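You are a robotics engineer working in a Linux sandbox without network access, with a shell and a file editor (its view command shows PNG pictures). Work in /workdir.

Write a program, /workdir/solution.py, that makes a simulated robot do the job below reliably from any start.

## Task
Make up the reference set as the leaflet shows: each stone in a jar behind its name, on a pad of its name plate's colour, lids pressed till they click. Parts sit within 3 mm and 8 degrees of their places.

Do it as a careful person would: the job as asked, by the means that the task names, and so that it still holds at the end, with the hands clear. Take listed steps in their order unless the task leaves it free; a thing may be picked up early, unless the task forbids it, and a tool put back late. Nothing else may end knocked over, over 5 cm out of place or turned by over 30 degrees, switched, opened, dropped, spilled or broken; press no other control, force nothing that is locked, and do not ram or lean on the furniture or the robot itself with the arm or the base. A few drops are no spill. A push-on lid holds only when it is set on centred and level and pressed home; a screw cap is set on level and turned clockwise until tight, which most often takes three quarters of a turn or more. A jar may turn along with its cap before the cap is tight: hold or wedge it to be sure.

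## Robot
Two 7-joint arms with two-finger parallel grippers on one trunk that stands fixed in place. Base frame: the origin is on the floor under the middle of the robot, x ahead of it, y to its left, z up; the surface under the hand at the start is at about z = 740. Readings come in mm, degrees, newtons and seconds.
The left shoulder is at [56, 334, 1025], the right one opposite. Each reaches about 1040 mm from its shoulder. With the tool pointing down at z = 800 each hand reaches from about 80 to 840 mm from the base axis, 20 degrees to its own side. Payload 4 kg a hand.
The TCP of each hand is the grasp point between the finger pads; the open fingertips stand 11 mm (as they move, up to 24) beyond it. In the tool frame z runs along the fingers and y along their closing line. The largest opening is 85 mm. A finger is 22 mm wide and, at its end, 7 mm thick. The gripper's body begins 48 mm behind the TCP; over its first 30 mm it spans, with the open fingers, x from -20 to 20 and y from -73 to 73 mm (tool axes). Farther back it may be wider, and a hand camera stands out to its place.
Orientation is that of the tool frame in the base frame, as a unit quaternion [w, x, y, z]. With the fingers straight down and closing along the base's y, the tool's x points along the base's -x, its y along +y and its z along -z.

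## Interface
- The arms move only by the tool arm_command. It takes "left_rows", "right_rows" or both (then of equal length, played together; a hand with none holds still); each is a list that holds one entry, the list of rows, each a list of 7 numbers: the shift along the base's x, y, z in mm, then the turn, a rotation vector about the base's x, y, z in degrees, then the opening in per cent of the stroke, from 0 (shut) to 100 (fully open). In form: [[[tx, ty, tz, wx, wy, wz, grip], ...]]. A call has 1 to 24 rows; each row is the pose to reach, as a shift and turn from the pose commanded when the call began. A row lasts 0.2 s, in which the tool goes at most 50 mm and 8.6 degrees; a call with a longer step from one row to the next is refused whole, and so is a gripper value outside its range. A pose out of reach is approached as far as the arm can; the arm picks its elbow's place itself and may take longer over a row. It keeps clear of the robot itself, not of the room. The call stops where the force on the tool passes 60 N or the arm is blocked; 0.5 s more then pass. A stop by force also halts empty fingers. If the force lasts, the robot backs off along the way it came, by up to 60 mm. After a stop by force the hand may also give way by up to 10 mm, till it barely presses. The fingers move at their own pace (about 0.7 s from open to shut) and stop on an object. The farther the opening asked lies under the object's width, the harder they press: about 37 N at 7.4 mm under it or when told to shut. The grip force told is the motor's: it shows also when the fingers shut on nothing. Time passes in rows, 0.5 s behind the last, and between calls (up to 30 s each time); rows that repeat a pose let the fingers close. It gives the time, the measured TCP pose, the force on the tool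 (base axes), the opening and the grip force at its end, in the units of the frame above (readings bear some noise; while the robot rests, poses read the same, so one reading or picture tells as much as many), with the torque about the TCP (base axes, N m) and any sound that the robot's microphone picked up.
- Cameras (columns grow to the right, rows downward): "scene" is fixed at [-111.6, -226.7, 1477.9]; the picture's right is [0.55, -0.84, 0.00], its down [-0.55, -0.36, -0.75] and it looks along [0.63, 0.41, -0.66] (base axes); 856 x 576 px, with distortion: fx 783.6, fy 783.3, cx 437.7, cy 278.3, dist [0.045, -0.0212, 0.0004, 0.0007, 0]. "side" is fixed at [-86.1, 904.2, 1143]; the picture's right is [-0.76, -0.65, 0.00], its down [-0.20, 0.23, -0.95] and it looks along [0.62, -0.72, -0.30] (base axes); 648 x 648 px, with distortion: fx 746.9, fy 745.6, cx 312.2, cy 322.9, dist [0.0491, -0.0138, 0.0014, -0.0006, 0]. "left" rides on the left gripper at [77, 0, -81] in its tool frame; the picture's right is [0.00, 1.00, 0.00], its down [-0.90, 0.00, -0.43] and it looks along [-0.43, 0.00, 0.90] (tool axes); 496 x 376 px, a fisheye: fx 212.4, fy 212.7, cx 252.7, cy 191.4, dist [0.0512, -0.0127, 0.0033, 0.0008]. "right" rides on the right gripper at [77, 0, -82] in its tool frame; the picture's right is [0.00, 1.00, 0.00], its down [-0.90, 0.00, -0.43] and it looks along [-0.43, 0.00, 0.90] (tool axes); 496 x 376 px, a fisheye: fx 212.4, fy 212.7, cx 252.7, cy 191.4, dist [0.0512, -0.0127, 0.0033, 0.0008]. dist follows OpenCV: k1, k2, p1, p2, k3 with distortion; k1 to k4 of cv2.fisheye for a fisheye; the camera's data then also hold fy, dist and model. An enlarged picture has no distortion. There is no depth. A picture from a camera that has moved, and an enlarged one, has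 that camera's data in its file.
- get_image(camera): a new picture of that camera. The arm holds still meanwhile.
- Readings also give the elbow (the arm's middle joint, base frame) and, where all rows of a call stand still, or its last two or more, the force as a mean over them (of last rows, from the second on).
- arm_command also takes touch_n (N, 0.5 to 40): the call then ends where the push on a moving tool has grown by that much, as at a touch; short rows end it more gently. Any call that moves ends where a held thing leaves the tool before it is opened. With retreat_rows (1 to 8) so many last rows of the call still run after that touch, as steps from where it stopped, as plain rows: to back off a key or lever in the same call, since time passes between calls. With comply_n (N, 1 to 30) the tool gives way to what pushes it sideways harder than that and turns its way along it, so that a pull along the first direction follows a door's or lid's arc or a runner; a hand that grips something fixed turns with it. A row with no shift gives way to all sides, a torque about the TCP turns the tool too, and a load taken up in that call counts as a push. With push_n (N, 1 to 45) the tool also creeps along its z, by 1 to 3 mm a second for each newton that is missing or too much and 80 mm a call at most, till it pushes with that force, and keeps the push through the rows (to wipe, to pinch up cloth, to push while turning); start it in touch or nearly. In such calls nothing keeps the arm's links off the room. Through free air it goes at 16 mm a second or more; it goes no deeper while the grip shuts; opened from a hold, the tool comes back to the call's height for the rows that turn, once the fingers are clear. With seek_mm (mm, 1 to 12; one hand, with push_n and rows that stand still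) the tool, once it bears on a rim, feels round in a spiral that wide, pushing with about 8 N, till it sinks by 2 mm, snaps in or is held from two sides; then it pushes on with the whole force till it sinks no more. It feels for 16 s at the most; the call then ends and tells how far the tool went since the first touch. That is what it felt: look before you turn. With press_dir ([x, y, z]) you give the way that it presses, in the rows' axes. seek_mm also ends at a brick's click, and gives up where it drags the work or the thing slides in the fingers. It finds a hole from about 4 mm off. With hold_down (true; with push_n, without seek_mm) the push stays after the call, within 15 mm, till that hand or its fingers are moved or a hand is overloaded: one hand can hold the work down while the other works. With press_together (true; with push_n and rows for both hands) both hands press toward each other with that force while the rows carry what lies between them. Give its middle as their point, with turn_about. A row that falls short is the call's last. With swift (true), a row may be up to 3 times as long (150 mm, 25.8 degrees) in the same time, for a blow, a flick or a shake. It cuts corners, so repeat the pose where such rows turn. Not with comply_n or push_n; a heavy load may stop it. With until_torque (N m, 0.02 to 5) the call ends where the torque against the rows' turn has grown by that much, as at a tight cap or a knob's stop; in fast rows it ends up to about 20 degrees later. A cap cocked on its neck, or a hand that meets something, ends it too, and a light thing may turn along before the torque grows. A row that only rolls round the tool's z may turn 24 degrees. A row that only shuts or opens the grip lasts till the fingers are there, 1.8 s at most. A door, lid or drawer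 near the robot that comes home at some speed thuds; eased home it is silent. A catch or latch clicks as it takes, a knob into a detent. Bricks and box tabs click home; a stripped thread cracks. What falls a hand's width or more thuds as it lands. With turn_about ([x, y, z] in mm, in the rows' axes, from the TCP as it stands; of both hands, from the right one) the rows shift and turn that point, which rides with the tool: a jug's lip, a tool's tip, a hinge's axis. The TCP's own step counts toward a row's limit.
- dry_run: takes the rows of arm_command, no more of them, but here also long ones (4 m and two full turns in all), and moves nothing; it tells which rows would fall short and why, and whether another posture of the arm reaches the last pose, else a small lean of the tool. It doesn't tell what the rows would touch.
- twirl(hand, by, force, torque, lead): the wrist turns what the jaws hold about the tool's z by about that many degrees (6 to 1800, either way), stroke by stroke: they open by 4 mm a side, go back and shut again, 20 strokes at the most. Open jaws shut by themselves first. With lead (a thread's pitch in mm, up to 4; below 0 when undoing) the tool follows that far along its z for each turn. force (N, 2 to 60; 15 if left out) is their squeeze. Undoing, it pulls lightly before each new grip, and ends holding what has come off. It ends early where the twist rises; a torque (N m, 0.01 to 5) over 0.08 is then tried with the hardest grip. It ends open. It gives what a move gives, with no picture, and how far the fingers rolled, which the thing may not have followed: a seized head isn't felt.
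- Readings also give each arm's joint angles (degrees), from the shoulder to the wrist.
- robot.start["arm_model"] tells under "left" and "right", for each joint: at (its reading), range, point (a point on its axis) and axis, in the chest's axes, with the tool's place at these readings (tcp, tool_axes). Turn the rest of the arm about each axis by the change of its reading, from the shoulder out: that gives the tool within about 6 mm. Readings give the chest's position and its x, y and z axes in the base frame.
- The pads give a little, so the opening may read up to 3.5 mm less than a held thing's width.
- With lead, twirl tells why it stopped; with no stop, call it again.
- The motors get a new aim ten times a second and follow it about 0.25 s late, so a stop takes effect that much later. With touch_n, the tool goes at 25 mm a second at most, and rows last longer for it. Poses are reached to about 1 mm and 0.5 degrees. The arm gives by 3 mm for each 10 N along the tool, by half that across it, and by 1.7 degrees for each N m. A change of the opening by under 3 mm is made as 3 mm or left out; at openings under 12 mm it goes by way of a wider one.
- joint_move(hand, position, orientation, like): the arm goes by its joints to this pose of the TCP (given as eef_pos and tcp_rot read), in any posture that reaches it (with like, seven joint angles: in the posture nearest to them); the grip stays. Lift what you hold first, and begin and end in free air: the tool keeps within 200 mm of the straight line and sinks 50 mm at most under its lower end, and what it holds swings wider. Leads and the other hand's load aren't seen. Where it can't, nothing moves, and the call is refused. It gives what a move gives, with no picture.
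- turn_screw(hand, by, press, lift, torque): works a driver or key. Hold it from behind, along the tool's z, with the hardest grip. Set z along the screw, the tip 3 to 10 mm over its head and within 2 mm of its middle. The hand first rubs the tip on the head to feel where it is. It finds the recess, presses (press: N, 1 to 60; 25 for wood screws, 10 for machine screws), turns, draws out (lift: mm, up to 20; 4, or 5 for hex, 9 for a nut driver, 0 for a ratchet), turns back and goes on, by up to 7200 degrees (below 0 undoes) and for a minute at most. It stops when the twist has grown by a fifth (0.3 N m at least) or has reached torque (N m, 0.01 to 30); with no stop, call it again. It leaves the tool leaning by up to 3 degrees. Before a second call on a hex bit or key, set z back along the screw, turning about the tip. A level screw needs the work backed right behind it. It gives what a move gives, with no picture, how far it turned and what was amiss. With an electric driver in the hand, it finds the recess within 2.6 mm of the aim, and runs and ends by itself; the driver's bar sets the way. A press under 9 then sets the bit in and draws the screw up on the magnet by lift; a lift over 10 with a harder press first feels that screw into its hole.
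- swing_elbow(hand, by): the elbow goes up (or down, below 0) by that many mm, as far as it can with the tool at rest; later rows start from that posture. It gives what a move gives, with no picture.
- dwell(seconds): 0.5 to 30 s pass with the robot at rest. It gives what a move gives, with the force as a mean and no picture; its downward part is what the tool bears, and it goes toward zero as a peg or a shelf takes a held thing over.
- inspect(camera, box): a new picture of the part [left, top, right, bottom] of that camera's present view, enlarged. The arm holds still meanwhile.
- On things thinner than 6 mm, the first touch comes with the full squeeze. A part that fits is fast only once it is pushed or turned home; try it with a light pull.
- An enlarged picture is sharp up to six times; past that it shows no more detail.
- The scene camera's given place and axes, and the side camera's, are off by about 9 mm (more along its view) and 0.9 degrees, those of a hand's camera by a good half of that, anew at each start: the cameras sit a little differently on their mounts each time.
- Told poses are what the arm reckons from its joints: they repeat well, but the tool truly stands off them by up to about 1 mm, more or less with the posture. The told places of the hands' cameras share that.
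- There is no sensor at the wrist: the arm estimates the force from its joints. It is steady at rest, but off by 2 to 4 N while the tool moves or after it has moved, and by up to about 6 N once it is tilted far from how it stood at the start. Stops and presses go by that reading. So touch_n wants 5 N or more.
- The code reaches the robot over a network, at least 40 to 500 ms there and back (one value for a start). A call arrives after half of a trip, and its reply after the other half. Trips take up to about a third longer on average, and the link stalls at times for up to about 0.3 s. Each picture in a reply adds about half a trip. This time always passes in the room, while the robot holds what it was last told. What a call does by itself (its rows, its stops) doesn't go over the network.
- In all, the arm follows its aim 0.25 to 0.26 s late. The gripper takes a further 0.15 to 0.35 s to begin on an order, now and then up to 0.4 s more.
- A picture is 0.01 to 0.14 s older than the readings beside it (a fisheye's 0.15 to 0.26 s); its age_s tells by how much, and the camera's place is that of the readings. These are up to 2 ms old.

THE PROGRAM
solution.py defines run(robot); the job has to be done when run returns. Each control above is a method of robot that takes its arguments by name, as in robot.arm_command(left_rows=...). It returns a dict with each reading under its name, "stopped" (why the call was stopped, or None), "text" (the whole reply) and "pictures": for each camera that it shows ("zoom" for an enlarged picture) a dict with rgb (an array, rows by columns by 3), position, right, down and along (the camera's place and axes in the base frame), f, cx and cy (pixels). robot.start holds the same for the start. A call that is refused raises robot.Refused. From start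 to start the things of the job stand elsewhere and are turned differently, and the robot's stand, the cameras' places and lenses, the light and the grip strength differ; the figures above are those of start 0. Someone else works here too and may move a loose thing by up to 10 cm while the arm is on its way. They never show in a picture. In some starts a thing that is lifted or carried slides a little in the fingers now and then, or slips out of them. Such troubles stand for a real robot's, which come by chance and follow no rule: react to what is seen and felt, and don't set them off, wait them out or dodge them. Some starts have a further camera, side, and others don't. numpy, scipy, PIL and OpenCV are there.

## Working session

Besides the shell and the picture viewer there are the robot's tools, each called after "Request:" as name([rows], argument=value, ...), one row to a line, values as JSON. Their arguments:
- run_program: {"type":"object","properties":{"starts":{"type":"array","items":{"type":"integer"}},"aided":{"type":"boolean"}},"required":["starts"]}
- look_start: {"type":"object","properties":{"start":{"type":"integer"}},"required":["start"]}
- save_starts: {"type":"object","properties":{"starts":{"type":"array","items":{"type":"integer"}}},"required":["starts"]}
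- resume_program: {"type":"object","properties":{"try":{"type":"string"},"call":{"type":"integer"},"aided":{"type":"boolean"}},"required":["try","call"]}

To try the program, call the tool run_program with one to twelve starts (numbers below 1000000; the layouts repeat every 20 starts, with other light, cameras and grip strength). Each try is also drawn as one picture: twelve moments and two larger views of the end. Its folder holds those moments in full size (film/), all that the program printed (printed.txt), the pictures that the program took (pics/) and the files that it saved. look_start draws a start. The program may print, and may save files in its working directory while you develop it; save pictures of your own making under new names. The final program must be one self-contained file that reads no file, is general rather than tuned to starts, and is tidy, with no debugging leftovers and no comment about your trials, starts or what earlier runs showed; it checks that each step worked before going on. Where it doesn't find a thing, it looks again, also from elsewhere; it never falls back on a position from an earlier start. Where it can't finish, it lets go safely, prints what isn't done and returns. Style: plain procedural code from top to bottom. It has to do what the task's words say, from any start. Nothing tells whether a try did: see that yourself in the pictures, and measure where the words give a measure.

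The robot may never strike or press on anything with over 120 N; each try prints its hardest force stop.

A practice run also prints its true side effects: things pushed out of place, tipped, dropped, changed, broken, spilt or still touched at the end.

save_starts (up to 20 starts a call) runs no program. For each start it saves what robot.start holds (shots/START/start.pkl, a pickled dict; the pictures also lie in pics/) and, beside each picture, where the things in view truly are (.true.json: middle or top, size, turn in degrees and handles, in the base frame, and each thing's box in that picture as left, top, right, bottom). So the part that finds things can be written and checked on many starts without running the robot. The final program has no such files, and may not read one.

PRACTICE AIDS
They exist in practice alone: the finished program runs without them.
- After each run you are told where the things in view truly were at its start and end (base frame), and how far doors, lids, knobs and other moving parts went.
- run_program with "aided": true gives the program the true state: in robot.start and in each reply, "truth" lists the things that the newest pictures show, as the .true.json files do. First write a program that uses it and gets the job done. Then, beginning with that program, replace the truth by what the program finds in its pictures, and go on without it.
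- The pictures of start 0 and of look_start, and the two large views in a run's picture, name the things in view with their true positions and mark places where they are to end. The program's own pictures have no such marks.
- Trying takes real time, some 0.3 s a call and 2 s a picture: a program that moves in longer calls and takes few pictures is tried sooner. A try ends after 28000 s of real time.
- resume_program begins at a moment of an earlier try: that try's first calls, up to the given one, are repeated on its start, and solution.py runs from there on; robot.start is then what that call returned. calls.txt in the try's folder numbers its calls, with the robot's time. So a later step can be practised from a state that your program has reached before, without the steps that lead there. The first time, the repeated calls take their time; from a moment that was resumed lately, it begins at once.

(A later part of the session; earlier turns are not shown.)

```bash
cd /workdir; cat src/p4_parts.py
```

```text
# ---------------------------------------------------------------- measuring round parts

@lru_cache(None)
def ring_stencil(radius, step):
    """The doubled angle of the outward direction, on a thin ring."""
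    x, y, _ = level_grid((0, 0), 27, step, 0).transpose(2, 0, 1)
    thin, wide = (np.exp(-((np.hypot(x, y) - radius) / width) ** 2) for width in (step, 5 * step))
    turn = (thin / thin.sum() - 0.6 * wide / wide.sum()) * np.exp(2j * np.arctan2(y, x))
    return np.dstack([turn.real, turn.imag]).astype(np.float32)


def edge_turns(view, grid):
    """The doubled angle of the brightness slope over a level grid; faint and strong edges count alike."""
    pixels = project(view, grid)
    along_x, along_y = np.gradient(blurred(sample(view.light, pixels), 0.8))
    slope = along_x + 1j * along_y
    power = np.abs(slope) ** 2
    turn = in_picture(view, pixels) * 2 * slope ** 2 / (power + 2 * blurred(power, 3) + 2 * np.median(power) + 1e-9)
    return np.dstack([turn.real, turn.imag]).astype(np.float32)


def fit_rings(view, rings, centre, base, reach, step):
    """The place within reach where the picture's edges follow the rings best, and how well, from 0 to 1."""
    votes = sum(cv2.matchTemplate(edge_turns(view, level_grid(centre, 27 + reach, step, base + height)),
                                  ring_stencil(radius, step), cv2.TM_CCORR) for radius, height in rings) / len(rings)
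    peak = np.array(np.unravel_index(votes.argmax(), votes.shape))
    cells = np.indices(votes.shape).transpose(1, 2, 0)
    weight = np.clip(votes - votes.max() + 0.05, 0, None) * (np.abs(cells - peak).max(2) < 3)
    return centre[:2] - reach + step * np.tensordot(weight, cells, 2) / weight.sum(), votes.max()


# ---------------------------------------------------------------- measuring stones

def tint_of(view):
    return view.colour - world.arms[view.hand].table_colour


def likeness(tint, kind):
    """One where the tint is the stone's own, and zero or less where it is the table's or another stone's."""
    along = tint @ kind.tint / (kind.tint @ kind.tint)
    return along - np.abs(tint @ (kind.tint[::-1] * [1, -1])) / (kind.tint @ kind.tint)


def likeness_under_lid(view, centre, base):
    """A lid pales the stone. So its tint is taken from its own middle, against that of the pad round it."""
    grid = level_grid(centre, 16, 0.5, base + 4)
    away, colour = np.linalg.norm(grid[..., :2] - centre, axis=2), sample(view.colour, project(view, grid))
    pad = np.median(colour[np.abs(away - 14) < 1], 0)
    tint = np.median(colour[away < 5], 0) - pad
    inside = np.zeros(view.light.shape, np.uint8)
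    cv2.fillConvexPoly(inside, cv2.convexHull(project(view, grid[away < 16]).astype(np.int32)), 1)
    return 0.7 * inside * ((view.colour - pad) @ tint) / max(tint @ tint, 0.002)


def stone_surface(kind):
    """Points on a cabochon: an oval wall with a rounded foot, and a dome above it."""
    rises = np.radians(np.arange(0, 71, 10))
    levels = [(0.87, 0), (1, 0.19), *zip(np.cos(rises) ** 0.8, 0.5 + 0.62 * np.sin(rises) ** 0.8)]
    oval = heading(np.arange(0, 360, 3)).T * [kind.length / 2, kind.width / 2]
    return np.vstack([np.c_[scale * oval, np.full(len(oval), level * kind.height)] for scale, level in levels])


def fit_stone(view, kind, centre, base, under_lid=False):
    """A stone's level frame [x, y, yaw] and the misfit of its outline in mm; None if it isn't there."""
    like = (likeness_under_lid(view, centre, base) if under_lid else likeness(tint_of(view), kind)).astype(np.float32)
    middle = project(view, np.r_[centre[:2], base + kind.height / 2])
    scale = view.focal / ((np.r_[centre[:2], base] - camera_of(view)[1]) @ view.axes[2])
    patches, _ = cv2.findContours((like > 0.35).astype(np.uint8), cv2.RETR_EXTERNAL, cv2.CHAIN_APPROX_NONE)
    patches = [patch[:, 0] for patch in patches if cv2.contourArea(patch) > 100 * scale ** 2]
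    if not patches:
        return None, np.inf
    ways, surface = heading(np.arange(0, 360, 4)), stone_surface(kind) + [0, 0, base]
    extent = (min(patches, key=lambda patch: distance(patch.mean(0), middle)) @ ways).max(0)

    def errors(x):
        return ((project(view, from_frame(surface, x[:3])) @ ways).max(0) - extent) / scale + x[3]

    fit = min((least_squares(errors, [*centre[:2], yaw, 0], x_scale=[1, 1, 20, 1]) for yaw in (0, 60, 120)),
              key=lambda fit: fit.cost)
    for window in (1., 0.6):
        pixels = project(view, from_frame(surface, fit.x[:3]))
        edge, _ = steepest_steps(-like * np.exp(view.light), pixels[(pixels @ ways).argmax(0)], ways.T, window * scale)
        extent = (edge * ways.T).sum(1)
        fit = least_squares(errors, fit.x, x_scale=[1, 1, 20, 1], loss='cauchy', f_scale=0.06)
    return fit.x[:3], np.abs(fit.fun).mean() + abs(fit.x[3]) / 3


# ---------------------------------------------------------------- finding the loose parts and the leaflet

@lru_cache(None)
def sector_stencils(radius):
    """For each of eight sectors: the mean just inside a circle less the mean just outside, at 2 mm a cell."""
    x, y, _ = level_grid((0, 0), 34, 2, 0).transpose(2, 0, 1)
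    out, sector = np.hypot(x, y) - radius, np.floor(np.arctan2(y, x) / (np.pi / 4) + 0.5) % 8
    inside, outside = (out > -12) & (out < -1), (out > 3) & (out < 10)
    return [((inside & (sector == k)) / (inside & (sector == k)).sum()
             - (outside & (sector == k)) / (outside & (sector == k)).sum()).astype(np.float32) for k in range(8)]


def disc_scores(image, radius):
    """How much higher the image is inside a circle than round it, nearly all the way round."""
    sectors = [cv2.filter2D(image.astype(np.float32), -1, stencil) for stencil in sector_stencils(radius)]
    return np.sort(sectors, 0)[1:4].mean(0)


def peaks(scores, least):
    return np.argwhere((scores >= cv2.dilate(scores, np.ones((15, 15)))) & (scores > least))


def plain_view(view, points):
    """Which places on the table this picture shows well: steeply from above, and not behind something big."""
    eye = camera_of(view)[1]
    plain = (off_holder(points) > 5) & (np.linalg.norm(points[..., :2] - eye[:2], axis=-1) < 0.62 * eye[2])
    for way in range(0, 360, 90):
        plain &= clear_of_hand(view, points + [*(26 * heading(way)), 0])
    return plain & ~behind_leaflet(points)


def shows_holder(view, points):
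    """Which points are on a line of sight that meets the holder."""
    eye = camera_of(view)[1]
    return np.any([off_holder(eye + (points - eye) * (eye[2] - height) / (eye[2] - points[..., 2:])) < 3
                   for height in (0, HOLDER_SIZE[2])], 0)


def new_part(name, place, doubts=0):
    return SimpleNamespace(name=name, place=np.array(place[:2]), yaw=0., checked=False, doubts=doubts)


def find_parts(view):
    """The loose parts that a picture of a stretch of table shows well."""
    grid = level_grid(camera_of(view)[1], 270, 2, 10)
    pixels, plain = project(view, grid), plain_view(view, grid)
    tint, light = sample(blurred(tint_of(view), 1), pixels), sample(blurred(view.light, 1), pixels)
    found = []
    for stone in STEPS[2]:
        scores = disc_scores(np.clip(likeness(tint, KINDS[stone]), 0, 1), 9)
        found += [new_part(stone, grid[i, j]) for i, j in peaks(scores, 0.5)]
    bare = ~shows_holder(view, grid)
    grey = bare * np.clip(tint.min(2) + tint.mean(2), -0.04, 0.07) / 2
    blobs = disc_scores(grey, 22.5)
    for i, j in peaks(blobs, 0.004):
        if not plain[i, j] or any(distance(part.place, grid[i, j]) < 22 for part in found):
            continue
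        away = np.linalg.norm(grid - grid[i, j], axis=2)
        around = (away > 27) & (away < 35) & bare
        if np.median(np.abs(tint[around]).max(1)) > 0.06:
            continue
        shade = np.median(light[away < 10]) - np.median(light[around])
        red, blue = np.median(tint[away < 10], 0)
        if shade < -0.55 or red - blue > 0.04:
            scores = disc_scores(-light if shade < -0.55 else tint[..., 0], 16) * (away < 14)
            found.append(new_part('black pad' if shade < -0.55 else 'white pad', grid[scores == scores.max()][0]))
            continue
        (jar, as_jar), (lid, as_lid) = (fit_rings(view, RINGS[name], grid[i, j], 0, 8, 0.8) for name in ('jar', 'lid'))
        haze = min(np.percentile(tint[away < 17].mean(1), 25), 0.045)
        jars_in = min(world.layers) > 0
        if max(as_jar, as_lid) > 0.15:
            is_lid = jars_in or 'jar' not in world.missing and as_lid - as_jar + 3 * haze > 0.135
            found.append(new_part('lid', lid) if is_lid else new_part('jar', jar))
        elif ('lid' if jars_in else 'jar') in world.missing and blobs[i, j] > 0.008:
            found.append(new_part('lid' if jars_in else 'jar', grid[i, j]))
    for pad in world.missing & set(STEPS[1]):
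        for i, j in peaks(stray_scores(view, KINDS[pad], grid), 0.6):
            if all(distance(part.place, grid[i, j]) > 18 for part in found):
                found.append(new_part(pad, grid[i, j], doubts=1))
    return [part for part in found if plain_view(view, np.r_[part.place, 10])]


def stray_scores(view, kind, grid):
    """How much each point of a level grid looks like the middle of such a part, however it lies: about 0 to 1."""
    if kind.family == 'stone':
        tint = sample(blurred(tint_of(view), 1), project(view, grid))
        return disc_scores(np.clip(likeness(tint, kind), 0, 1), 9)
    if kind.family == 'pad':
        return disc_scores(sample(blurred(view.light, 1), project(view, grid + [0, 0, 5])) / kind.shade, 16)
    turns = edge_turns(view, grid + [0, 0, 8]) + edge_turns(view, grid - [0, 0, 8])
    return 1.75 * sum(cv2.filter2D(turns[..., k], -1, ring_stencil(22, 2)[..., k]) for k in (0, 1))


def find_stray(views, name, slot, least):
    """The middle of such a part that lies on the holder, but not in a slot of its own; None if there is none."""
    kind, grid = KINDS[name], level_grid(world.holder, 180, 2, 0)
    wanted = off_holder(grid) < 5
    for other in range(4):
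        if name in CLEAR or name == STEPS[1][other] and other != slot:
            wanted &= np.linalg.norm(grid[..., :2] - slot_place(other), axis=2) > 19
    points = np.array([grid + [0, 0, height] for height in range(28, 53, 3)])
    scores = wanted * np.array([np.mean([stray_scores(view, kind, level) for view in views], 0) for level in points])
    return points[scores == scores.max()][0] if scores.max() > least else None


def map_table(views):
    """A grid on the table's plane, and where on it the pictures show bare table, paper and the holder's tint."""
    grid = level_grid((600, 100), 700, 4, 0)
    table, paper, holder = np.zeros((3, *grid.shape[:2]), bool)
    for view in views:
        pixels, seen = project(view, grid), clear_of_hand(view, grid)
        tint, light = sample(blurred(tint_of(view), 1.5), pixels), sample(view.light, pixels)
        red, blue = tint.transpose(2, 0, 1)
        table |= seen & (np.abs(tint).max(2) < 0.04)
        paper |= seen & (red > 0.07) & (red - blue > 0.03) & (light > np.median(light[seen]) - 0.5)
        holder |= seen & (np.abs(tint - HOLDER_TINT).max(2) < 0.05) & (blue - red > 0.07)
    return SimpleNamespace(grid=grid, table=table, paper=paper & ~table, holder=holder & ~table)


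def find_leaflet(chart):
    """The leaflet's frame: the middle of its foot, and the way it leans back. None if it isn't seen whole."""
    _, labels, stats, _ = cv2.connectedComponentsWithStats(chart.paper.astype(np.uint8))
    for label in 1 + np.flatnonzero(stats[1:, cv2.CC_STAT_AREA] > 300):
        feet = []
        for yaw in np.arange(-60, 60, 0.5):
            back, along, _ = into_frame(chart.grid[labels == label], [0, 0, yaw]).T
            front = np.percentile(back, 0.3)
            foot = along[back < front + 12]
            middle = from_frame([front, foot.min() + np.ptp(foot) / 2], [0, 0, yaw])
            feet.append((len(foot), np.ptp(foot), *middle, yaw))
        _, width, *frame = max(feet)
        back, along, _ = into_frame(chart.grid, frame).transpose(2, 0, 1)
        before = (np.abs(back + 20) < 10) & (np.abs(along) < width / 2)
        if abs(width - LEAFLET_WIDTH) < 45 and chart.table[before].mean() > 0.5:
            return np.array(frame)
    return None
```

```bash
cd /workdir; head -c 29000 src/p5_task.py
```

```text
# ---------------------------------------------------------------- looking round

def scan(hand):
    """A picture of all the table that the camera shows steeply from where the hand is."""
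    pose, height = world.arms[hand].pose, height_of(hand) + EYE_ABOVE
    return look(hand, np.r_[pose[:2] + (0.13 * height - EYE_BEHIND) * heading(pose[3]), 12], 0.52 * height)


def safe_spot(hand, place, height, yaw):
    """The place, or the next best one that is within reach and keeps the hand off the trunk and the leaflet."""
    spot = pulled_in(hand, np.maximum(place, [280, -np.inf]), height)
    while leaflet_room(hand_points(np.r_[spot, height, yaw, 0, 0], STROKE)) < 25:
        spot -= 10 * heading(world.leaflet[2])
    return spot


def hover(hand, place, height, yaw=None):
    """Brings the camera over the place, with the wrist near this yaw where reach and leaflet allow."""
    wanted = world.arms[hand].aim[3] if yaw is None else yaw
    choices = []
    for yaw in wrist_yaws(hand, place, wanted, 15):
        ideal = place[:2] + EYE_BEHIND * heading(yaw)
        spot = safe_spot(hand, ideal, height, yaw)
        choices.append((distance(spot, ideal) + 0.15 * abs(wrap(yaw - wanted)), *spot, yaw))
    _, x, y, yaw = min(choices)
    travel(hand, pose_at(hand, (x, y), height, yaw))


def nearest_hand(place):
    return min(HANDS, key=lambda hand: distance(place, SHOULDER[hand]))


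def note_parts(view):
    """Brings the list of loose parts up to date. A clear one is easily missed, so it stays till it is in doubt."""
    found, kept = find_parts(view), []
    for part in world.parts:
        same = [new for new in found if distance(new.place, part.place) < 15]
        if same and (same[0].name == part.name or {part.name, same[0].name} == CLEAR):
            found = [new for new in found if new is not same[0]]
            part.place = same[0].place
            if not part.checked and 'jar' not in world.missing:
                part.name = same[0].name
            kept.append(part)
        elif not same and (part.name in CLEAR and not part.doubts or not plain_view(view, np.r_[part.place, 10])):
            kept.append(part)
    world.parts = kept + found


def look_round(hand, place):
    take_turn(hand)
    hover(hand, place, 210)
    note_parts(scan(hand))


def survey():
    """Pictures of the whole table from high up; each round takes them from other places than the last."""
    wide, turn = ((0, 0), (1, 180), (-1, 0), (0, 180))[world.surveys % 4]
    world.surveys += 1
    views = []
    for hand, (outer, inner) in (('right', (-250, -10)), ('left', (480, 230))):
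        take_turn(hand)
        outer, near, far = outer + SIDE[hand] * 70 * wide, 470 - 0.5 * turn, 645 - 0.5 * turn
        for place in ((near, outer), (far, outer), (far, inner), (near, inner)):
            place = pulled_in(hand, np.array(place), HIGH)
            travel(hand, pose_at(hand, place, HIGH, easy_yaw(hand, place) + SIDE[hand] * turn))
            views.append(scan(hand))
        colours = []
        for view in views[-4:]:
            grid = level_grid(camera_of(view)[1], 200, 4, 0)
            colours.append(sample(view.colour, project(view, grid))[clear_of_hand(view, grid)])
        if world.arms[hand].table_colour is None:
            world.arms[hand].table_colour = np.median(np.vstack(colours), 0)
    return views


def find_holder(hand, around):
    """Looks for the holder round a place, from two sides if need be; tells if it is there."""
    take_turn(hand)
    for turn in (0, 120):
        hover(hand, around, 230, world.arms[hand].aim[3] + turn)
        fit = search_holder(scan(hand), around, 120, range(0, 360, 3))
        if fit.plates >= 3:
            world.holder = fit.holder
            return True
    return False


def holder_in_place(hand, slot):
    """Measures the holder's frame again, round the slot; tells if it is still where it was."""
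    view = look(hand, np.r_[slot_place(slot), HOLDER_SIZE[2]], 95)
    fit = fit_holder(view, world.holder, world.arms[hand].mount, (4, 2, 1))
    shift = distance(from_frame([SLOT_X[slot], POCKET_Y], fit.holder), slot_place(slot))
    if fit.plates == 0:
        return (np.abs(misfit(fit.match, world.holder, world.arms[hand].mount)) < 1.2).sum() > 70
    if shift < 2.5 * fit.plates:
        world.holder = fit.holder
    return shift < 2.5 * fit.plates


def follow_holder(hand):
    if not find_holder(hand, world.holder):
        raise Setback('the holder is not in sight')


# ---------------------------------------------------------------- getting ready

def begin(robot):
    world.robot, world.readings, world.arms = robot, dict(robot.start), {}
    for hand in HANDS:
        pose, picture = measured_pose(hand, 0), robot.start['pictures'][hand]
        axes = axes_of(picture)
        world.arms[hand] = SimpleNamespace(
            aim=pose.copy(), pose=pose, grip=100., lean=0, cramped=False, held=None, table=TABLE_HEIGHT,
            table_colour=None, lens=picture, mount=np.zeros(6), calibrated=False,
            eye=axes @ (picture['position'] - pose[:3]), eye_axes=attitude(pose).inv().apply(axes))
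    world.holder = world.leaflet = world.chart = None
    world.parts, world.missing, world.layers, world.surveys, world.clicked = [], set(), [0] * 4, 0, False


def calibrate(hand):
    """Finds how the camera sits on the hand by looking at the holder from all sides, near and far."""
    take_turn(hand)
    views = []
    for turn, height, *offset in ((20, 200, 10, 50), (20, 120, 25, -30), (100, 120, 100, 30), (100, 200, 10, -60),
                                  (180, 200, 140, -50), (180, 120, 100, 30), (260, 120, 25, -30), (260, 200, 120, 60)):
        yaw = azimuth(hand, world.holder) + SIDE[hand] * turn
        spot = safe_spot(hand, from_frame(offset, [*world.holder[:2], yaw]), height, yaw)
        travel(hand, pose_at(hand, spot, height, yaw))
        views.append(look(hand, np.r_[world.holder[:2], HOLDER_SIZE[2]], 140 if height > 150 else 110))
    return fit_mount(hand, views)


def feel_height(hand):
    """Touches the holder's top to learn the table's height as this arm reckons it."""
    arm = world.arms[hand]
    spot = min((from_frame([x, 34], world.holder) for x in (-66, 0, 66)),
               key=lambda spot: distance(spot, SHOULDER[hand]))
    if not reaches(hand, spot):
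        return
    top = HOLDER_SIZE[2] + tip_reach(0)
    arm.grip = 0.
    travel(hand, pose_at(hand, spot, top + 20, best_yaw(hand, spot, top, 0, world.holder[2], 180, 0)))
    short = lower(hand, at_height(hand, top - 12))
    rise = height_of(hand) - top
    arm.grip = 100.
    go(hand, at_height(hand, 90))
    if short > 1.5 and abs(rise) > 2:
        arm.table += rise
        arm.mount[:3] += arm.eye_axes @ [0, 0, -rise]


def get_ready():
    """Finds the leaflet and the holder, calibrates both cameras and lists the loose parts."""
    views = []
    for hand in HANDS:
        park(hand)
    for _ in range(4):
        views += survey()
        chart = map_table(views)
        world.leaflet = find_leaflet(chart)
        if world.leaflet is None:
            continue
        weight = blurred((chart.holder & ~behind_leaflet(chart.grid)).astype(np.float32), 12)
        around = chart.grid[weight == weight.max()][0]
        if find_holder(nearest_hand(around), around):
            break
    else:
        raise Setback('the leaflet or the holder is not in sight')
    for hand in sorted(HANDS, key=lambda hand: distance(world.holder, SHOULDER[hand])):
        for _ in range(3):
            if calibrate(hand):
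                break
            follow_holder(hand)
        else:
            raise Setback(f'the {hand} camera could not be calibrated')
        feel_height(hand)
    world.chart = map_table(views)
    for view in views:
        note_parts(view)


# ---------------------------------------------------------------- picking up and putting down

def best_yaw(hand, place, height, gap, yaw, period, apart_from):
    return max(wrist_yaws(hand, place, yaw, period),
               key=lambda yaw: yaw_room(hand, place, height, gap, yaw, apart_from))


def symmetry(kind):
    """The least turn after which the fingers meet the part in the same way."""
    return 180 if kind.length > kind.width else 10


def measure(view, kind, place, base, least=0.225):
    """The level frame of such a part near the place, with its underside at that height; None if there is none."""
    if kind.family == 'stone':
        frame, error = fit_stone(view, kind, place, base)
        return frame if error < 0.5 and distance(frame, place) < 14 else None
    centre, score = fit_rings(view, RINGS[kind.family], place, base, 9, 0.3)
    return np.r_[centre, 0] if score > least else None


def measure_seated(view, kind, slot):
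    """The level frame of such a part in the slot; None if there is none, or if it doesn't lie flat."""
    place = slot_place(slot)
    if kind.family == 'stone':
        frame, error = fit_stone(view, kind, place, kind.seat)
        return frame if error < 0.13 and distance(frame, place) < 6 else None
    centre, score = fit_rings(view, SEATED_RINGS[kind.family], place, kind.seat, 4, 0.3)
    grid = level_grid(place, 30, 1, kind.seat + kind.height)
    away, light = np.linalg.norm(grid[..., :2] - place, axis=2), sample(view.light, project(view, grid))
    shade = np.median(light[away < 15]) - np.median(light[np.abs(away - 27) < 2])
    return np.r_[centre, 0] if score > 0.35 and shade * kind.shade >= 0.4 * kind.shade ** 2 else None


def look_at(hand, kind, place, base):
    return look(hand, np.r_[place[:2], base + kind.height / 2], kind.length / 2 + 14)


def examine(hand, part):
    """Gives a loose part a close look, and notes what it is and just how it stands."""
    name = part.name
    view = look_at(hand, KINDS[name], part.place, 0)
    if name in CLEAR:
        part.name = max(CLEAR, key=lambda name: fit_rings(view, RINGS[name], part.place, 0, 9, 0.3)[1])
    frame = measure(view, KINDS[part.name], part.place, 0)
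    if frame is None:
        part.name = name
        part.doubts += 1
        look_round(hand, part.place)
        raise Setback(f'the {name} is not where it was seen')
    part.place, part.yaw, part.checked = frame[:2], frame[2], True


def holding(hand):
    arm = world.arms[hand]
    return reading(hand, 'finger_force') > 0.6 and reading(hand, 'finger_gap') > STROKE * arm.grip / 100 - 1.5


def new_hold(hand, name, base, width):
    """The part's underside is `below` the TCP and its middle at `offset`; it touched down `early` the last time."""
    return SimpleNamespace(name=name, below=height_of(hand) - base, width=width, offset=np.zeros(2), early=0.)


def shut_on(hand, name, widths, most):
    """Shuts the fingers on a part, for each of these widths in turn till they hold something no wider than most."""
    kind, opening = KINDS[name], reading(hand, 'finger_gap')
    for width in widths:
        gaps = [set_gap(hand, width - squeeze) for squeeze in kind.squeezes + kind.squeezes[-1:]]
        if holding(hand):
            break
    if not holding(hand) or gaps[-1] > most or abs(gaps[-1] - gaps[-2]) > 1.3:
        set_gap(hand, opening)
        raise Setback(f'the fingers did not get a steady hold of the {name}')


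def grip(hand, name, frame, base):
    """Comes down round a part that stands at this frame and height, and shuts the fingers on it."""
    arm, kind = world.arms[hand], KINDS[name]
    yaw = arm.aim[3] + (wrap(frame[2] - arm.aim[3], 180) if symmetry(kind) == 180 else 0)
    tips = base + tip_reach(kind.width)
    go(hand, pose_at(hand, frame, tips + kind.height + 8, yaw))
    if lower(hand, pose_at(hand, frame, tips + kind.hold, yaw)) > 3:
        raise Setback(f'the fingers met something on their way down to the {name}')
    shut_on(hand, name, [kind.width], kind.width + 2.5)
    arm.held = new_hold(hand, name, base, kind.width)
    arm.held.offset[0] = into_frame(frame[:2], arm.pose[[0, 1, 3]])[0]


def grab(hand, part, base, tips):
    """Takes hold of a part however it lies, wherever there is room for the fingers with their tips at this height."""
    arm, kind = world.arms[hand], KINDS[part.name]
    gap, height = kind.length + kind.margin, tips + tip_reach(kind.width)

    def fitness(way):
        yaw, shift = way
        return (yaw_room(hand, part.place + shift * heading(yaw), height, gap, yaw, part) - 0.8 * abs(shift)
                + 1.5 * heading(2 * (yaw - part.yaw))[0] * (symmetry(kind) == 180))

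    yaw, shift = max(product(wrist_yaws(hand, part.place, 0, 10), (0, -3, 3, -6, 6)), key=fitness)
    place, height = part.place + (shift + 0.3 * arm.lean) * heading(yaw), height + 0.05 * arm.lean
    arm.grip = 100 * gap / STROKE
    part.doubts += 1
    travel(hand, pose_at(hand, place, max(height + kind.length, 90), yaw))
    if lower(hand, pose_at(hand, place, height, yaw)) > kind.height - kind.hold:
        raise Setback(f'the fingers met something on their way down to the {part.name}')
    shut_on(hand, part.name, (kind.width, kind.height), np.hypot(kind.length, kind.height) + 2)
    arm.held = new_hold(hand, part.name, base, reading(hand, 'finger_gap'))
    forget(part)


def forget(part):
    world.parts = [other for other in world.parts if other is not part]


def grip_yaw(hand, part, period):
    """The best yaw for gripping a part on the table, and the room that it leaves round the hand."""
    kind = KINDS[part.name]
    grip_at = hand, part.place, kind.hold + tip_reach(kind.width), kind.width + kind.margin
    yaw = best_yaw(*grip_at, part.yaw, period, part)
    return yaw, yaw_room(*grip_at, yaw, part)


def sight(hand, part):
    """Makes sure from above that a part is still where it was seen."""
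    take_turn(hand)
    kind = KINDS[part.name]
    world.arms[hand].grip = 100 * (kind.width + kind.margin) / STROKE
    hover(hand, part.place, 210, grip_yaw(hand, part, 10)[0])
    note_parts(scan(hand))
    if not any(other is part for other in world.parts):
        raise Setback(f'the {part.name} is not where it was seen')


def approach(hand, part, name):
    """Brings the open fingers over an upright part, turned for gripping it; tells if there is room for them."""
    arm, (yaw, _) = world.arms[hand], grip_yaw(hand, part, 10)
    for _ in range(3):
        travel(hand, pose_at(hand, part.place, 90, yaw))
        examine(hand, part)
        if part.name != name:
            raise Setback(f'what looked like a {name} is a {part.name}')
        yaw, leeway = grip_yaw(hand, part, symmetry(KINDS[name]))
        if distance(part.place, arm.pose) < 4 and abs(yaw - arm.aim[3]) < 12:
            break
    return leeway > 1


def carry(hand, place, yaw):
    """Takes the held part over a place, with its underside a little above all that stands on the table."""
    arm = world.arms[hand]
    height = 12 + arm.held.below + max(HOLDER_SIZE[2], *(stack_top(slot) for slot in range(4)))
    go(hand, at_height(hand, max(height, height_of(hand))))
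    travel(hand, pose_at(hand, place, height, yaw))
    if not holding(hand):
        raise Setback(f'the {arm.held.name} is no longer in the hand')


def let_go(hand):
    arm = world.arms[hand]
    set_gap(hand, arm.held.width + 8)
    arm.held, arm.lean = None, 0
    go(hand, at_height(hand, max(105, height_of(hand))))


def spots_for(hands):
    """Places well within the table's edges that these hands reach."""
    inland = cv2.blur(world.chart.table.astype(np.float32), (25, 25)) > 0.95
    spots = [spot for spot in world.chart.grid[::4, ::4][inland[::4, ::4]]
             if all(distance(spot, SHOULDER[hand]) < reach_at(130) for hand in hands)]
    if not spots:
        raise Setback('there is no free place on the table')
    return np.array(spots)


def free_spot(near, hands):
    """The nearest place on the table with room all round that these hands reach."""
    return min(spots_for(hands), key=lambda spot: distance(spot, near) - 20 * min(room(spot[None]), 60)
               - 20 * min(leaflet_room(spot[None]), 120))[:2]


def touch_down(hand, spot, yaw):
    """Lowers the held part onto the table. If it touches equally early at two places, it merely hangs askew."""
    held = world.arms[hand].held
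    carry(hand, spot, yaw)
    go(hand, at_height(hand, held.below + 27))
    before, held.early = held.early, lower(hand, at_height(hand, held.below - 0.5))
    if held.early > 10.5 and abs(held.early - before) > 1.5:
        look_round(hand, spot)
        raise Setback(f'something is in the way of the {held.name}')


def put_down(hand, spot):
    """Sets the held part on the table."""
    held = world.arms[hand].held
    touch_down(hand, spot, best_yaw(hand, spot, held.below, held.width + 8, 0, 10, None))
    let_go(hand)
    world.parts.append(new_part(held.name, spot))
    world.parts[-1].checked = True


# ---------------------------------------------------------------- setting a fallen part upright

def enough_of(name):
    wanted = sum(step[slot] == name for slot in range(4) for step in STEPS[world.layers[slot]:])
    return sum(part.name == name and not part.doubts for part in world.parts) >= wanted


def clear_holder(name, slot, least):
    """Looks for a stray part on the holder and moves it to the table; tells if there was one."""
    hand, views = nearest_hand(world.holder), []
    take_turn(hand)
    for along in (-100, 0, 100):
        hover(hand, from_frame([along, 0], world.holder), 190)
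        views.append(look(hand, np.r_[from_frame([along / 2, 0], world.holder), HOLDER_SIZE[2]], 150))
    middle = find_stray(views, name, slot, least)
    if middle is None:
        return False
    hand = min(hands_for(middle) or HANDS, key=parked)
    on_jar = any(distance(middle, slot_place(other)) < 24 and world.layers[other] for other in range(4))
    tips = max(JAR_TOP + 1 if on_jar else HOLDER_SIZE[2] + 2, middle[2] - 8)
    take_turn(hand)
    grab(hand, new_part(name, middle), max(HOLDER_SIZE[2], tips - 0.8 * KINDS[name].height), tips)
    put_down(hand, free_spot(middle, HANDS))
    return True


def search_for(name, slot):
    """While the table holds too few of these parts, searches holder and table for the one that got away."""
    for least in (0.65, 0.55):
        if enough_of(name) or clear_holder(name, slot, least):
            return
        for view in survey():
            note_parts(view)


def quarters_off(hand, part, name):
    """By how many quarter turns a part is off standing upright, judged from two sides."""
    kind, (yaw, _), views = KINDS[name], grip_yaw(hand, part, 10), []
    for turn in (90, 0):
        travel(hand, pose_at(hand, part.place, 90, best_yaw(hand, part.place, 90, STROKE, yaw + turn, 180, part)))
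        views.append(look_at(hand, kind, part.place, 0))

    def score(rings):
        return np.mean([fit_rings(view, rings, part.place, 0, 9, 0.3)[1] for view in views])

    if kind.family == 'stone':
        frames, errors = zip(*(fit_stone(view, kind, part.place, 0) for view in views))
        if max(errors) == np.inf:
            return 0
        part.place, part.yaw = frames[1][:2], frames[1][2]
        return 2 if max(errors) > 0.12 else 0
    upright, upturned = max(score(RINGS[kind.family]), score(RINGS['lid'])), score(UPTURNED_RINGS[kind.family])
    if upright > 0.34 or upright > max(0.225, upturned):
        return 0
    part.name = name
    return 2 if upturned > 0.28 else 1


def pinch_pose(hand, spot, height, pitch):
    """The pose, side on to the shoulder, in which the fingers pinch a point at this height over the spot."""
    arm = world.arms[hand]
    pose = np.array([*spot[:2], arm.table + height, azimuth(hand, spot) + 90 * SIDE[hand], pitch, 0])
    aside, back = KINDS[arm.held.name].pinch
    pose[:3] -= attitude(pose).apply([aside, 0, tip_reach(arm.held.width) - back])
    return pose


def turning_spot(hand):
    """A place before the shoulder with a clear lane across it, for the hand to swing low and draw back in."""
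    spots = spots_for([hand])

    def fitness(spot):
        lane = spot + np.outer(np.arange(-150, 151, 30), [*heading(azimuth(hand, spot) + 90 * SIDE[hand]), 0])
        return (3 * min(room(lane), 60) + 3 * min(leaflet_room(lane), 100)
                - np.linalg.norm(spots - lane[-1], axis=1).min() - 0.25 * distance(spot, SHOULDER[hand] + [450, 0]))

    return max(spots, key=fitness)[:2]


def turn_over(hand, quarters):
    """Turns the held part by quarter turns, with a new grip for each. A stone is pinched by its ends, turned once,
    and let go while the hand draws back, so that it tips onto its flat side."""
    arm, spot = world.arms[hand], turning_spot(hand)
    held, kind = arm.held, KINDS[arm.held.name]
    stone, yaw = kind.family == 'stone', pinch_pose(hand, spot, 0, 0)[3]
    crosswise = stone or held.width < kind.height + 3
    touch_down(hand, spot, yaw + 90 * SIDE[hand] * crosswise)
    held.width = kind.length
    for left in range(1 if stone else quarters, 0, -1):
        set_gap(hand, kind.length + (kind.margin if crosswise else 7))
        height = 9 if stone or left == 2 else kind.width / 2
        go(hand, pinch_pose(hand, spot, height + 10, kind.swing[0]))
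        lower(hand, pinch_pose(hand, spot, height, kind.swing[0]))
        shut_on(hand, held.name, [kind.width], kind.length + 4)
        for pitch in kind.swing:
            go(hand, pinch_pose(hand, spot, 38, pitch))
        lower(hand, pinch_pose(hand, spot, 12 + kind.pinch[0], kind.swing[1]))
    if stone:
        poses = [arm.aim + np.r_[shift * heading(yaw), 0, 0, 0, 0] for shift in (30, 70, 110, 150)]
        command(hand, poses, [arm.grip, 60., 60., 60.])
    let_go(hand)
    look_round(hand, spot)


# ---------------------------------------------------------------- building up the set

def check_hold(hand):
    """Measures where a jar or lid lies between the fingers; they hide too much of the smaller parts for that."""
    arm = world.arms[hand]
    kind, base, tool = KINDS[arm.held.name], height_of(hand) - arm.held.below, arm.pose[[0, 1, 3]]
    if arm.held.name in CLEAR:
        frame = measure(look_at(hand, kind, tool, base), kind, tool, base, 0.14)
        if frame is None:
            world.missing.add(arm.held.name)
            raise Setback(f'the {arm.held.name} no longer lies level between the fingers')
        arm.held.offset = into_frame(frame[:2], tool)


def slot_yaw(hand, kind, slot):
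    """The yaw for working in a slot: with room for the fingers, and the name plates in the camera's sight."""
    place, height = slot_place(slot), kind.seat + kind.hold + tip_reach(kind.width)
    gap, in_sight = kind.width + 8, world.holder[2] + 90 - 40 * np.sign(SLOT_X[slot])
    return max(wrist_yaws(hand, place, world.holder[2], symmetry(kind)),
               key=lambda yaw: yaw_room(hand, place, height, gap, yaw, slot) + 4 * heading(yaw - in_sight)[0])


def seat(hand, slot):
    """Lowers the held part into its slot and lets go once it is down."""
    arm = world.arms[hand]
    held, kind = arm.held, KINDS[arm.held.name]
    for _ in range(3):
        if not reaches(hand, slot_place(slot)):
            break
        carry(hand, slot_place(slot), slot_yaw(hand, kind, slot))
        if not holder_in_place(hand, slot):
            follow_holder(hand)
            continue
        check_hold(hand)
        yaw = arm.aim[3] + wrap(world.holder[2] - arm.aim[3], symmetry(kind))
        place = from_frame(-held.offset, [*slot_place(slot), yaw])
        go(hand, pose_at(hand, place, kind.rim + 4 + held.below, yaw))
        short = lower(hand, pose_at(hand, place, kind.release + held.below, yaw))
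        if 4.5 < short < kind.rim - kind.release + 2 and holding(hand) and held.name in CLEAR:
            command(hand, [arm.aim] * 2, push_n=8, seek_mm=3)
            short = lower(hand, at_height(hand, kind.release + held.below))
        if not holding(hand) or short <= 4.5 and holder_in_place(hand, slot):
            let_go(hand)
            return
    raise Setback(f'the {held.name} would not go into its place')


def see_seated(hand, name, slot):
    """The frame of the part in its slot, seen from straight above; None if it isn't there."""
    kind = KINDS[name]
    for turn in (0, 90):
        hover(hand, slot_place(slot), 105, world.arms[hand].aim[3] + turn)
        if not holder_in_place(hand, slot):
            follow_holder(hand)
            continue
        frame = measure_seated(look_at(hand, kind, slot_place(slot), kind.seat), kind, slot)
        if frame is not None:
            return frame
    return None


def askew(kind, frame):
    """How far an oval stone's length is turned from the holder's."""
    return wrap(frame[2] - world.holder[2], 180) if symmetry(kind) == 180 else 0


def sits_right(name, frame, slot):
    return distance(frame, slot_place(slot)) < 2.2 and abs(askew(KINDS[name], frame)) < 5


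def press_lid(hand, slot):
    """Presses on the middle of the lid with shut fingers, harder and harder, till it clicks."""
    arm, place = world.arms[hand], slot_place(slot)
    top = KINDS['lid'].seat + KINDS['lid'].height + tip_reach(0)
    set_gap(hand, 0)
    travel(hand, pose_at(hand, place, top + 12, best_yaw(hand, place, top, 0, 0, 10, slot)))
    short = lower(hand, at_height(hand, top - 3.5))
    for force in (20, 30, 38, 45):
        if world.clicked or not 1.2 < short < 8:
            break
        command(hand, [arm.aim] * 5, push_n=force)
    go(hand, at_height(hand, 105))
    return world.clicked


def grip_in_slot(hand, name, frame, slot):
    """Grips a part again that sits badly in its slot."""
    arm, kind = world.arms[hand], KINDS[name]
    base, gap = kind.release if kind.family == 'pad' else kind.seat, kind.width + 8
    set_gap(hand, gap)
    yaw = best_yaw(hand, frame, base + kind.hold + tip_reach(kind.width), gap, frame[2], symmetry(kind), slot)
    travel(hand, pose_at(hand, frame, 105, yaw))
    grip(hand, name, frame, base)
    arm.held.below += base - kind.seat


def hands_for(*places):
    return [hand for hand in HANDS if all(reaches(hand, place) for place in places)]


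def choose_part(name, slot):
    """The most promising part of this name; those that only one hand reaches go first, to where it reaches."""
    def candidates():
        return [part for part in world.parts if reaches(nearest_hand(part.place), part.place, MOST_LEAN - 3)
                and (part.name == name or {part.name, name} == CLEAR and not part.checked)]

    if not any(part.name == name and not part.doubts for part in candidates()):
        for view in survey():
            note_parts(view)
    parts = candidates()
    if not parts:
        raise Setback(f'no {name} is in sight and in reach')
    return min(parts, key=lambda part: (part.doubts, part.name != name, not hands_for(part.place, slot_place(slot)),
                                        len(hands_for(part.place)), distance(part.place, slot_place(slot))))


def fetch(name, slot):
    """Picks up a part with a hand that reaches the slot. One that is out of that hand's reach, or hemmed in,
    is first moved to a free place, and one that has fallen over is set upright."""
    for _ in range(4):
        part = choose_part(name, slot)
        hands = hands_for(part.place, slot_place(slot))
        hand = min(hands, key=parked) if hands else nearest_hand(part.place)
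        spot = free_spot(part.place, HANDS)
        if not hands:
            look_round(hand, spot)
        sight(hand, part)
        world.arms[hand].lean = lean_for(hand, part.place)
        quarters = quarters_off(hand, part, name) if name in world.missing else 0
        if not quarters and approach(hand, part, name) and hands:
            grip(hand, name, np.r_[part.place, part.yaw], 0)
            forget(part)
            return hand
        grab(hand, part, 0, KINDS[name].hold)
        if quarters and not world.arms[hand].lean:
            turn_over(hand, quarters)
        else:
            put_down(hand, free_spot(spot, HANDS))
    raise Setback(f'the {name} could not be brought to hand')


def put_in(step, slot):
    """Fits a part in its slot and makes sure of it. One that got away may have fallen into place by itself,
    or against a stone; so the stone is then looked at again before its lid goes on."""
    name, hand, frame = STEPS[step][slot], min(hands_for(slot_place(slot)) or HANDS, key=parked), None
    world.layers[slot] = min(world.layers[slot], step)
    if name in world.missing:
        take_turn(hand)
        frame = see_seated(hand, name, slot)
        if frame is None:
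            search_for(name, slot)
    if frame is None and name == 'lid' and world.missing:
        world.missing.add(STEPS[step - 1][slot])
        put_in(step - 1, slot)
    world.clicked = False
    if frame is None:
        hand = fetch(name, slot)
        seat(hand, slot)
        frame = see_seated(hand, name, slot)
    for _ in range(4):
        if frame is None:
            break
        if press_lid(hand, slot) if name == 'lid' else sits_right(name, frame, slot):
 
```

```bash
cd /workdir; tail -c +29001 src/p5_task.py
```

```text
           world.layers[slot] = step + 1
            return
        grip_in_slot(hand, name, frame, slot)
        seat(hand, slot)
        frame = see_seated(hand, name, slot)
    world.missing.add(name)
    look_round(hand, slot_place(slot))
    raise Setback(f'the {name} is not in its place')


def confirm(slot):
    """Looks at the stone through its lid. If it has shifted, the shut jar is turned and slid in its pocket to suit."""
    name, hand = STEPS[2][slot], min(hands_for(slot_place(slot)) or HANDS, key=parked)
    arm, kind = world.arms[hand], KINDS[name]
    take_turn(hand)
    for turn in (0, 90, 0, 90):
        hover(hand, slot_place(slot), 105, arm.aim[3] + turn)
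        if not holder_in_place(hand, slot):
            follow_holder(hand)
            continue
        place = slot_place(slot)
        frame, error = fit_stone(look_at(hand, kind, place, kind.seat), kind, place, kind.seat, under_lid=True)
        if error > 0.2 or distance(frame, place) > 5:
            continue
        if sits_right(name, frame, slot):
            return
        grip_in_slot(hand, 'lid', np.r_[place, 0], slot)
        move(hand, arm.aim - np.r_[0.5 * (frame[:2] - place), 0, askew(kind, frame), 0, 0])
        let_go(hand)
    raise Setback(f'the {name} does not show straight and centred under its lid')


def recover():
    """After a setback: sets down what a hand still holds, backs off and looks at where it happened."""
    for hand in HANDS:
        arm = world.arms[hand]
        place, arm.lean = arm.pose[:2].copy(), arm.lean if arm.held else 0
        if arm.held:
            set_gap(hand, STROKE * arm.grip / 100)
            if holding(hand):
                put_down(hand, free_spot(place, [hand]))
                continue
            world.missing.add(arm.held.name)
            let_go(hand)
        elif height_of(hand) < 85:
            go(hand, at_height(hand, 105))
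        else:
            continue
        if world.chart:
            look_round(hand, place)


def persevere(tries, job, *arguments):
    """Tries a job again after each setback, refused call or failed fit; tells if it got done."""
    for _ in range(tries):
        try:
            recover()
            job(*arguments)
            return True
        except (Setback, world.robot.Refused, ValueError) as setback:
            print(f'Setback: {setback}')
    return False


def withdraw():
    for hand in HANDS:
        world.arms[hand].grip = 100.
        park(hand)


def run(robot):
    begin(robot)
    if persevere(2, get_ready):
        for step in range(len(STEPS)):
            if not all([persevere(14, put_in, step, slot) for slot in range(4)]):
                break
    done = [world.layers[slot] == len(STEPS) and persevere(2, confirm, slot) for slot in range(4)]
    persevere(3, withdraw)
    for slot, layers in enumerate(world.layers):
        lacking = ', '.join(step[slot] for step in STEPS[layers:]) or 'a stone that is seen to sit right'
        print(f'{STEPS[2][slot].upper()}:', 'done' if done[slot] else f'not done, lacks {lacking}')
```

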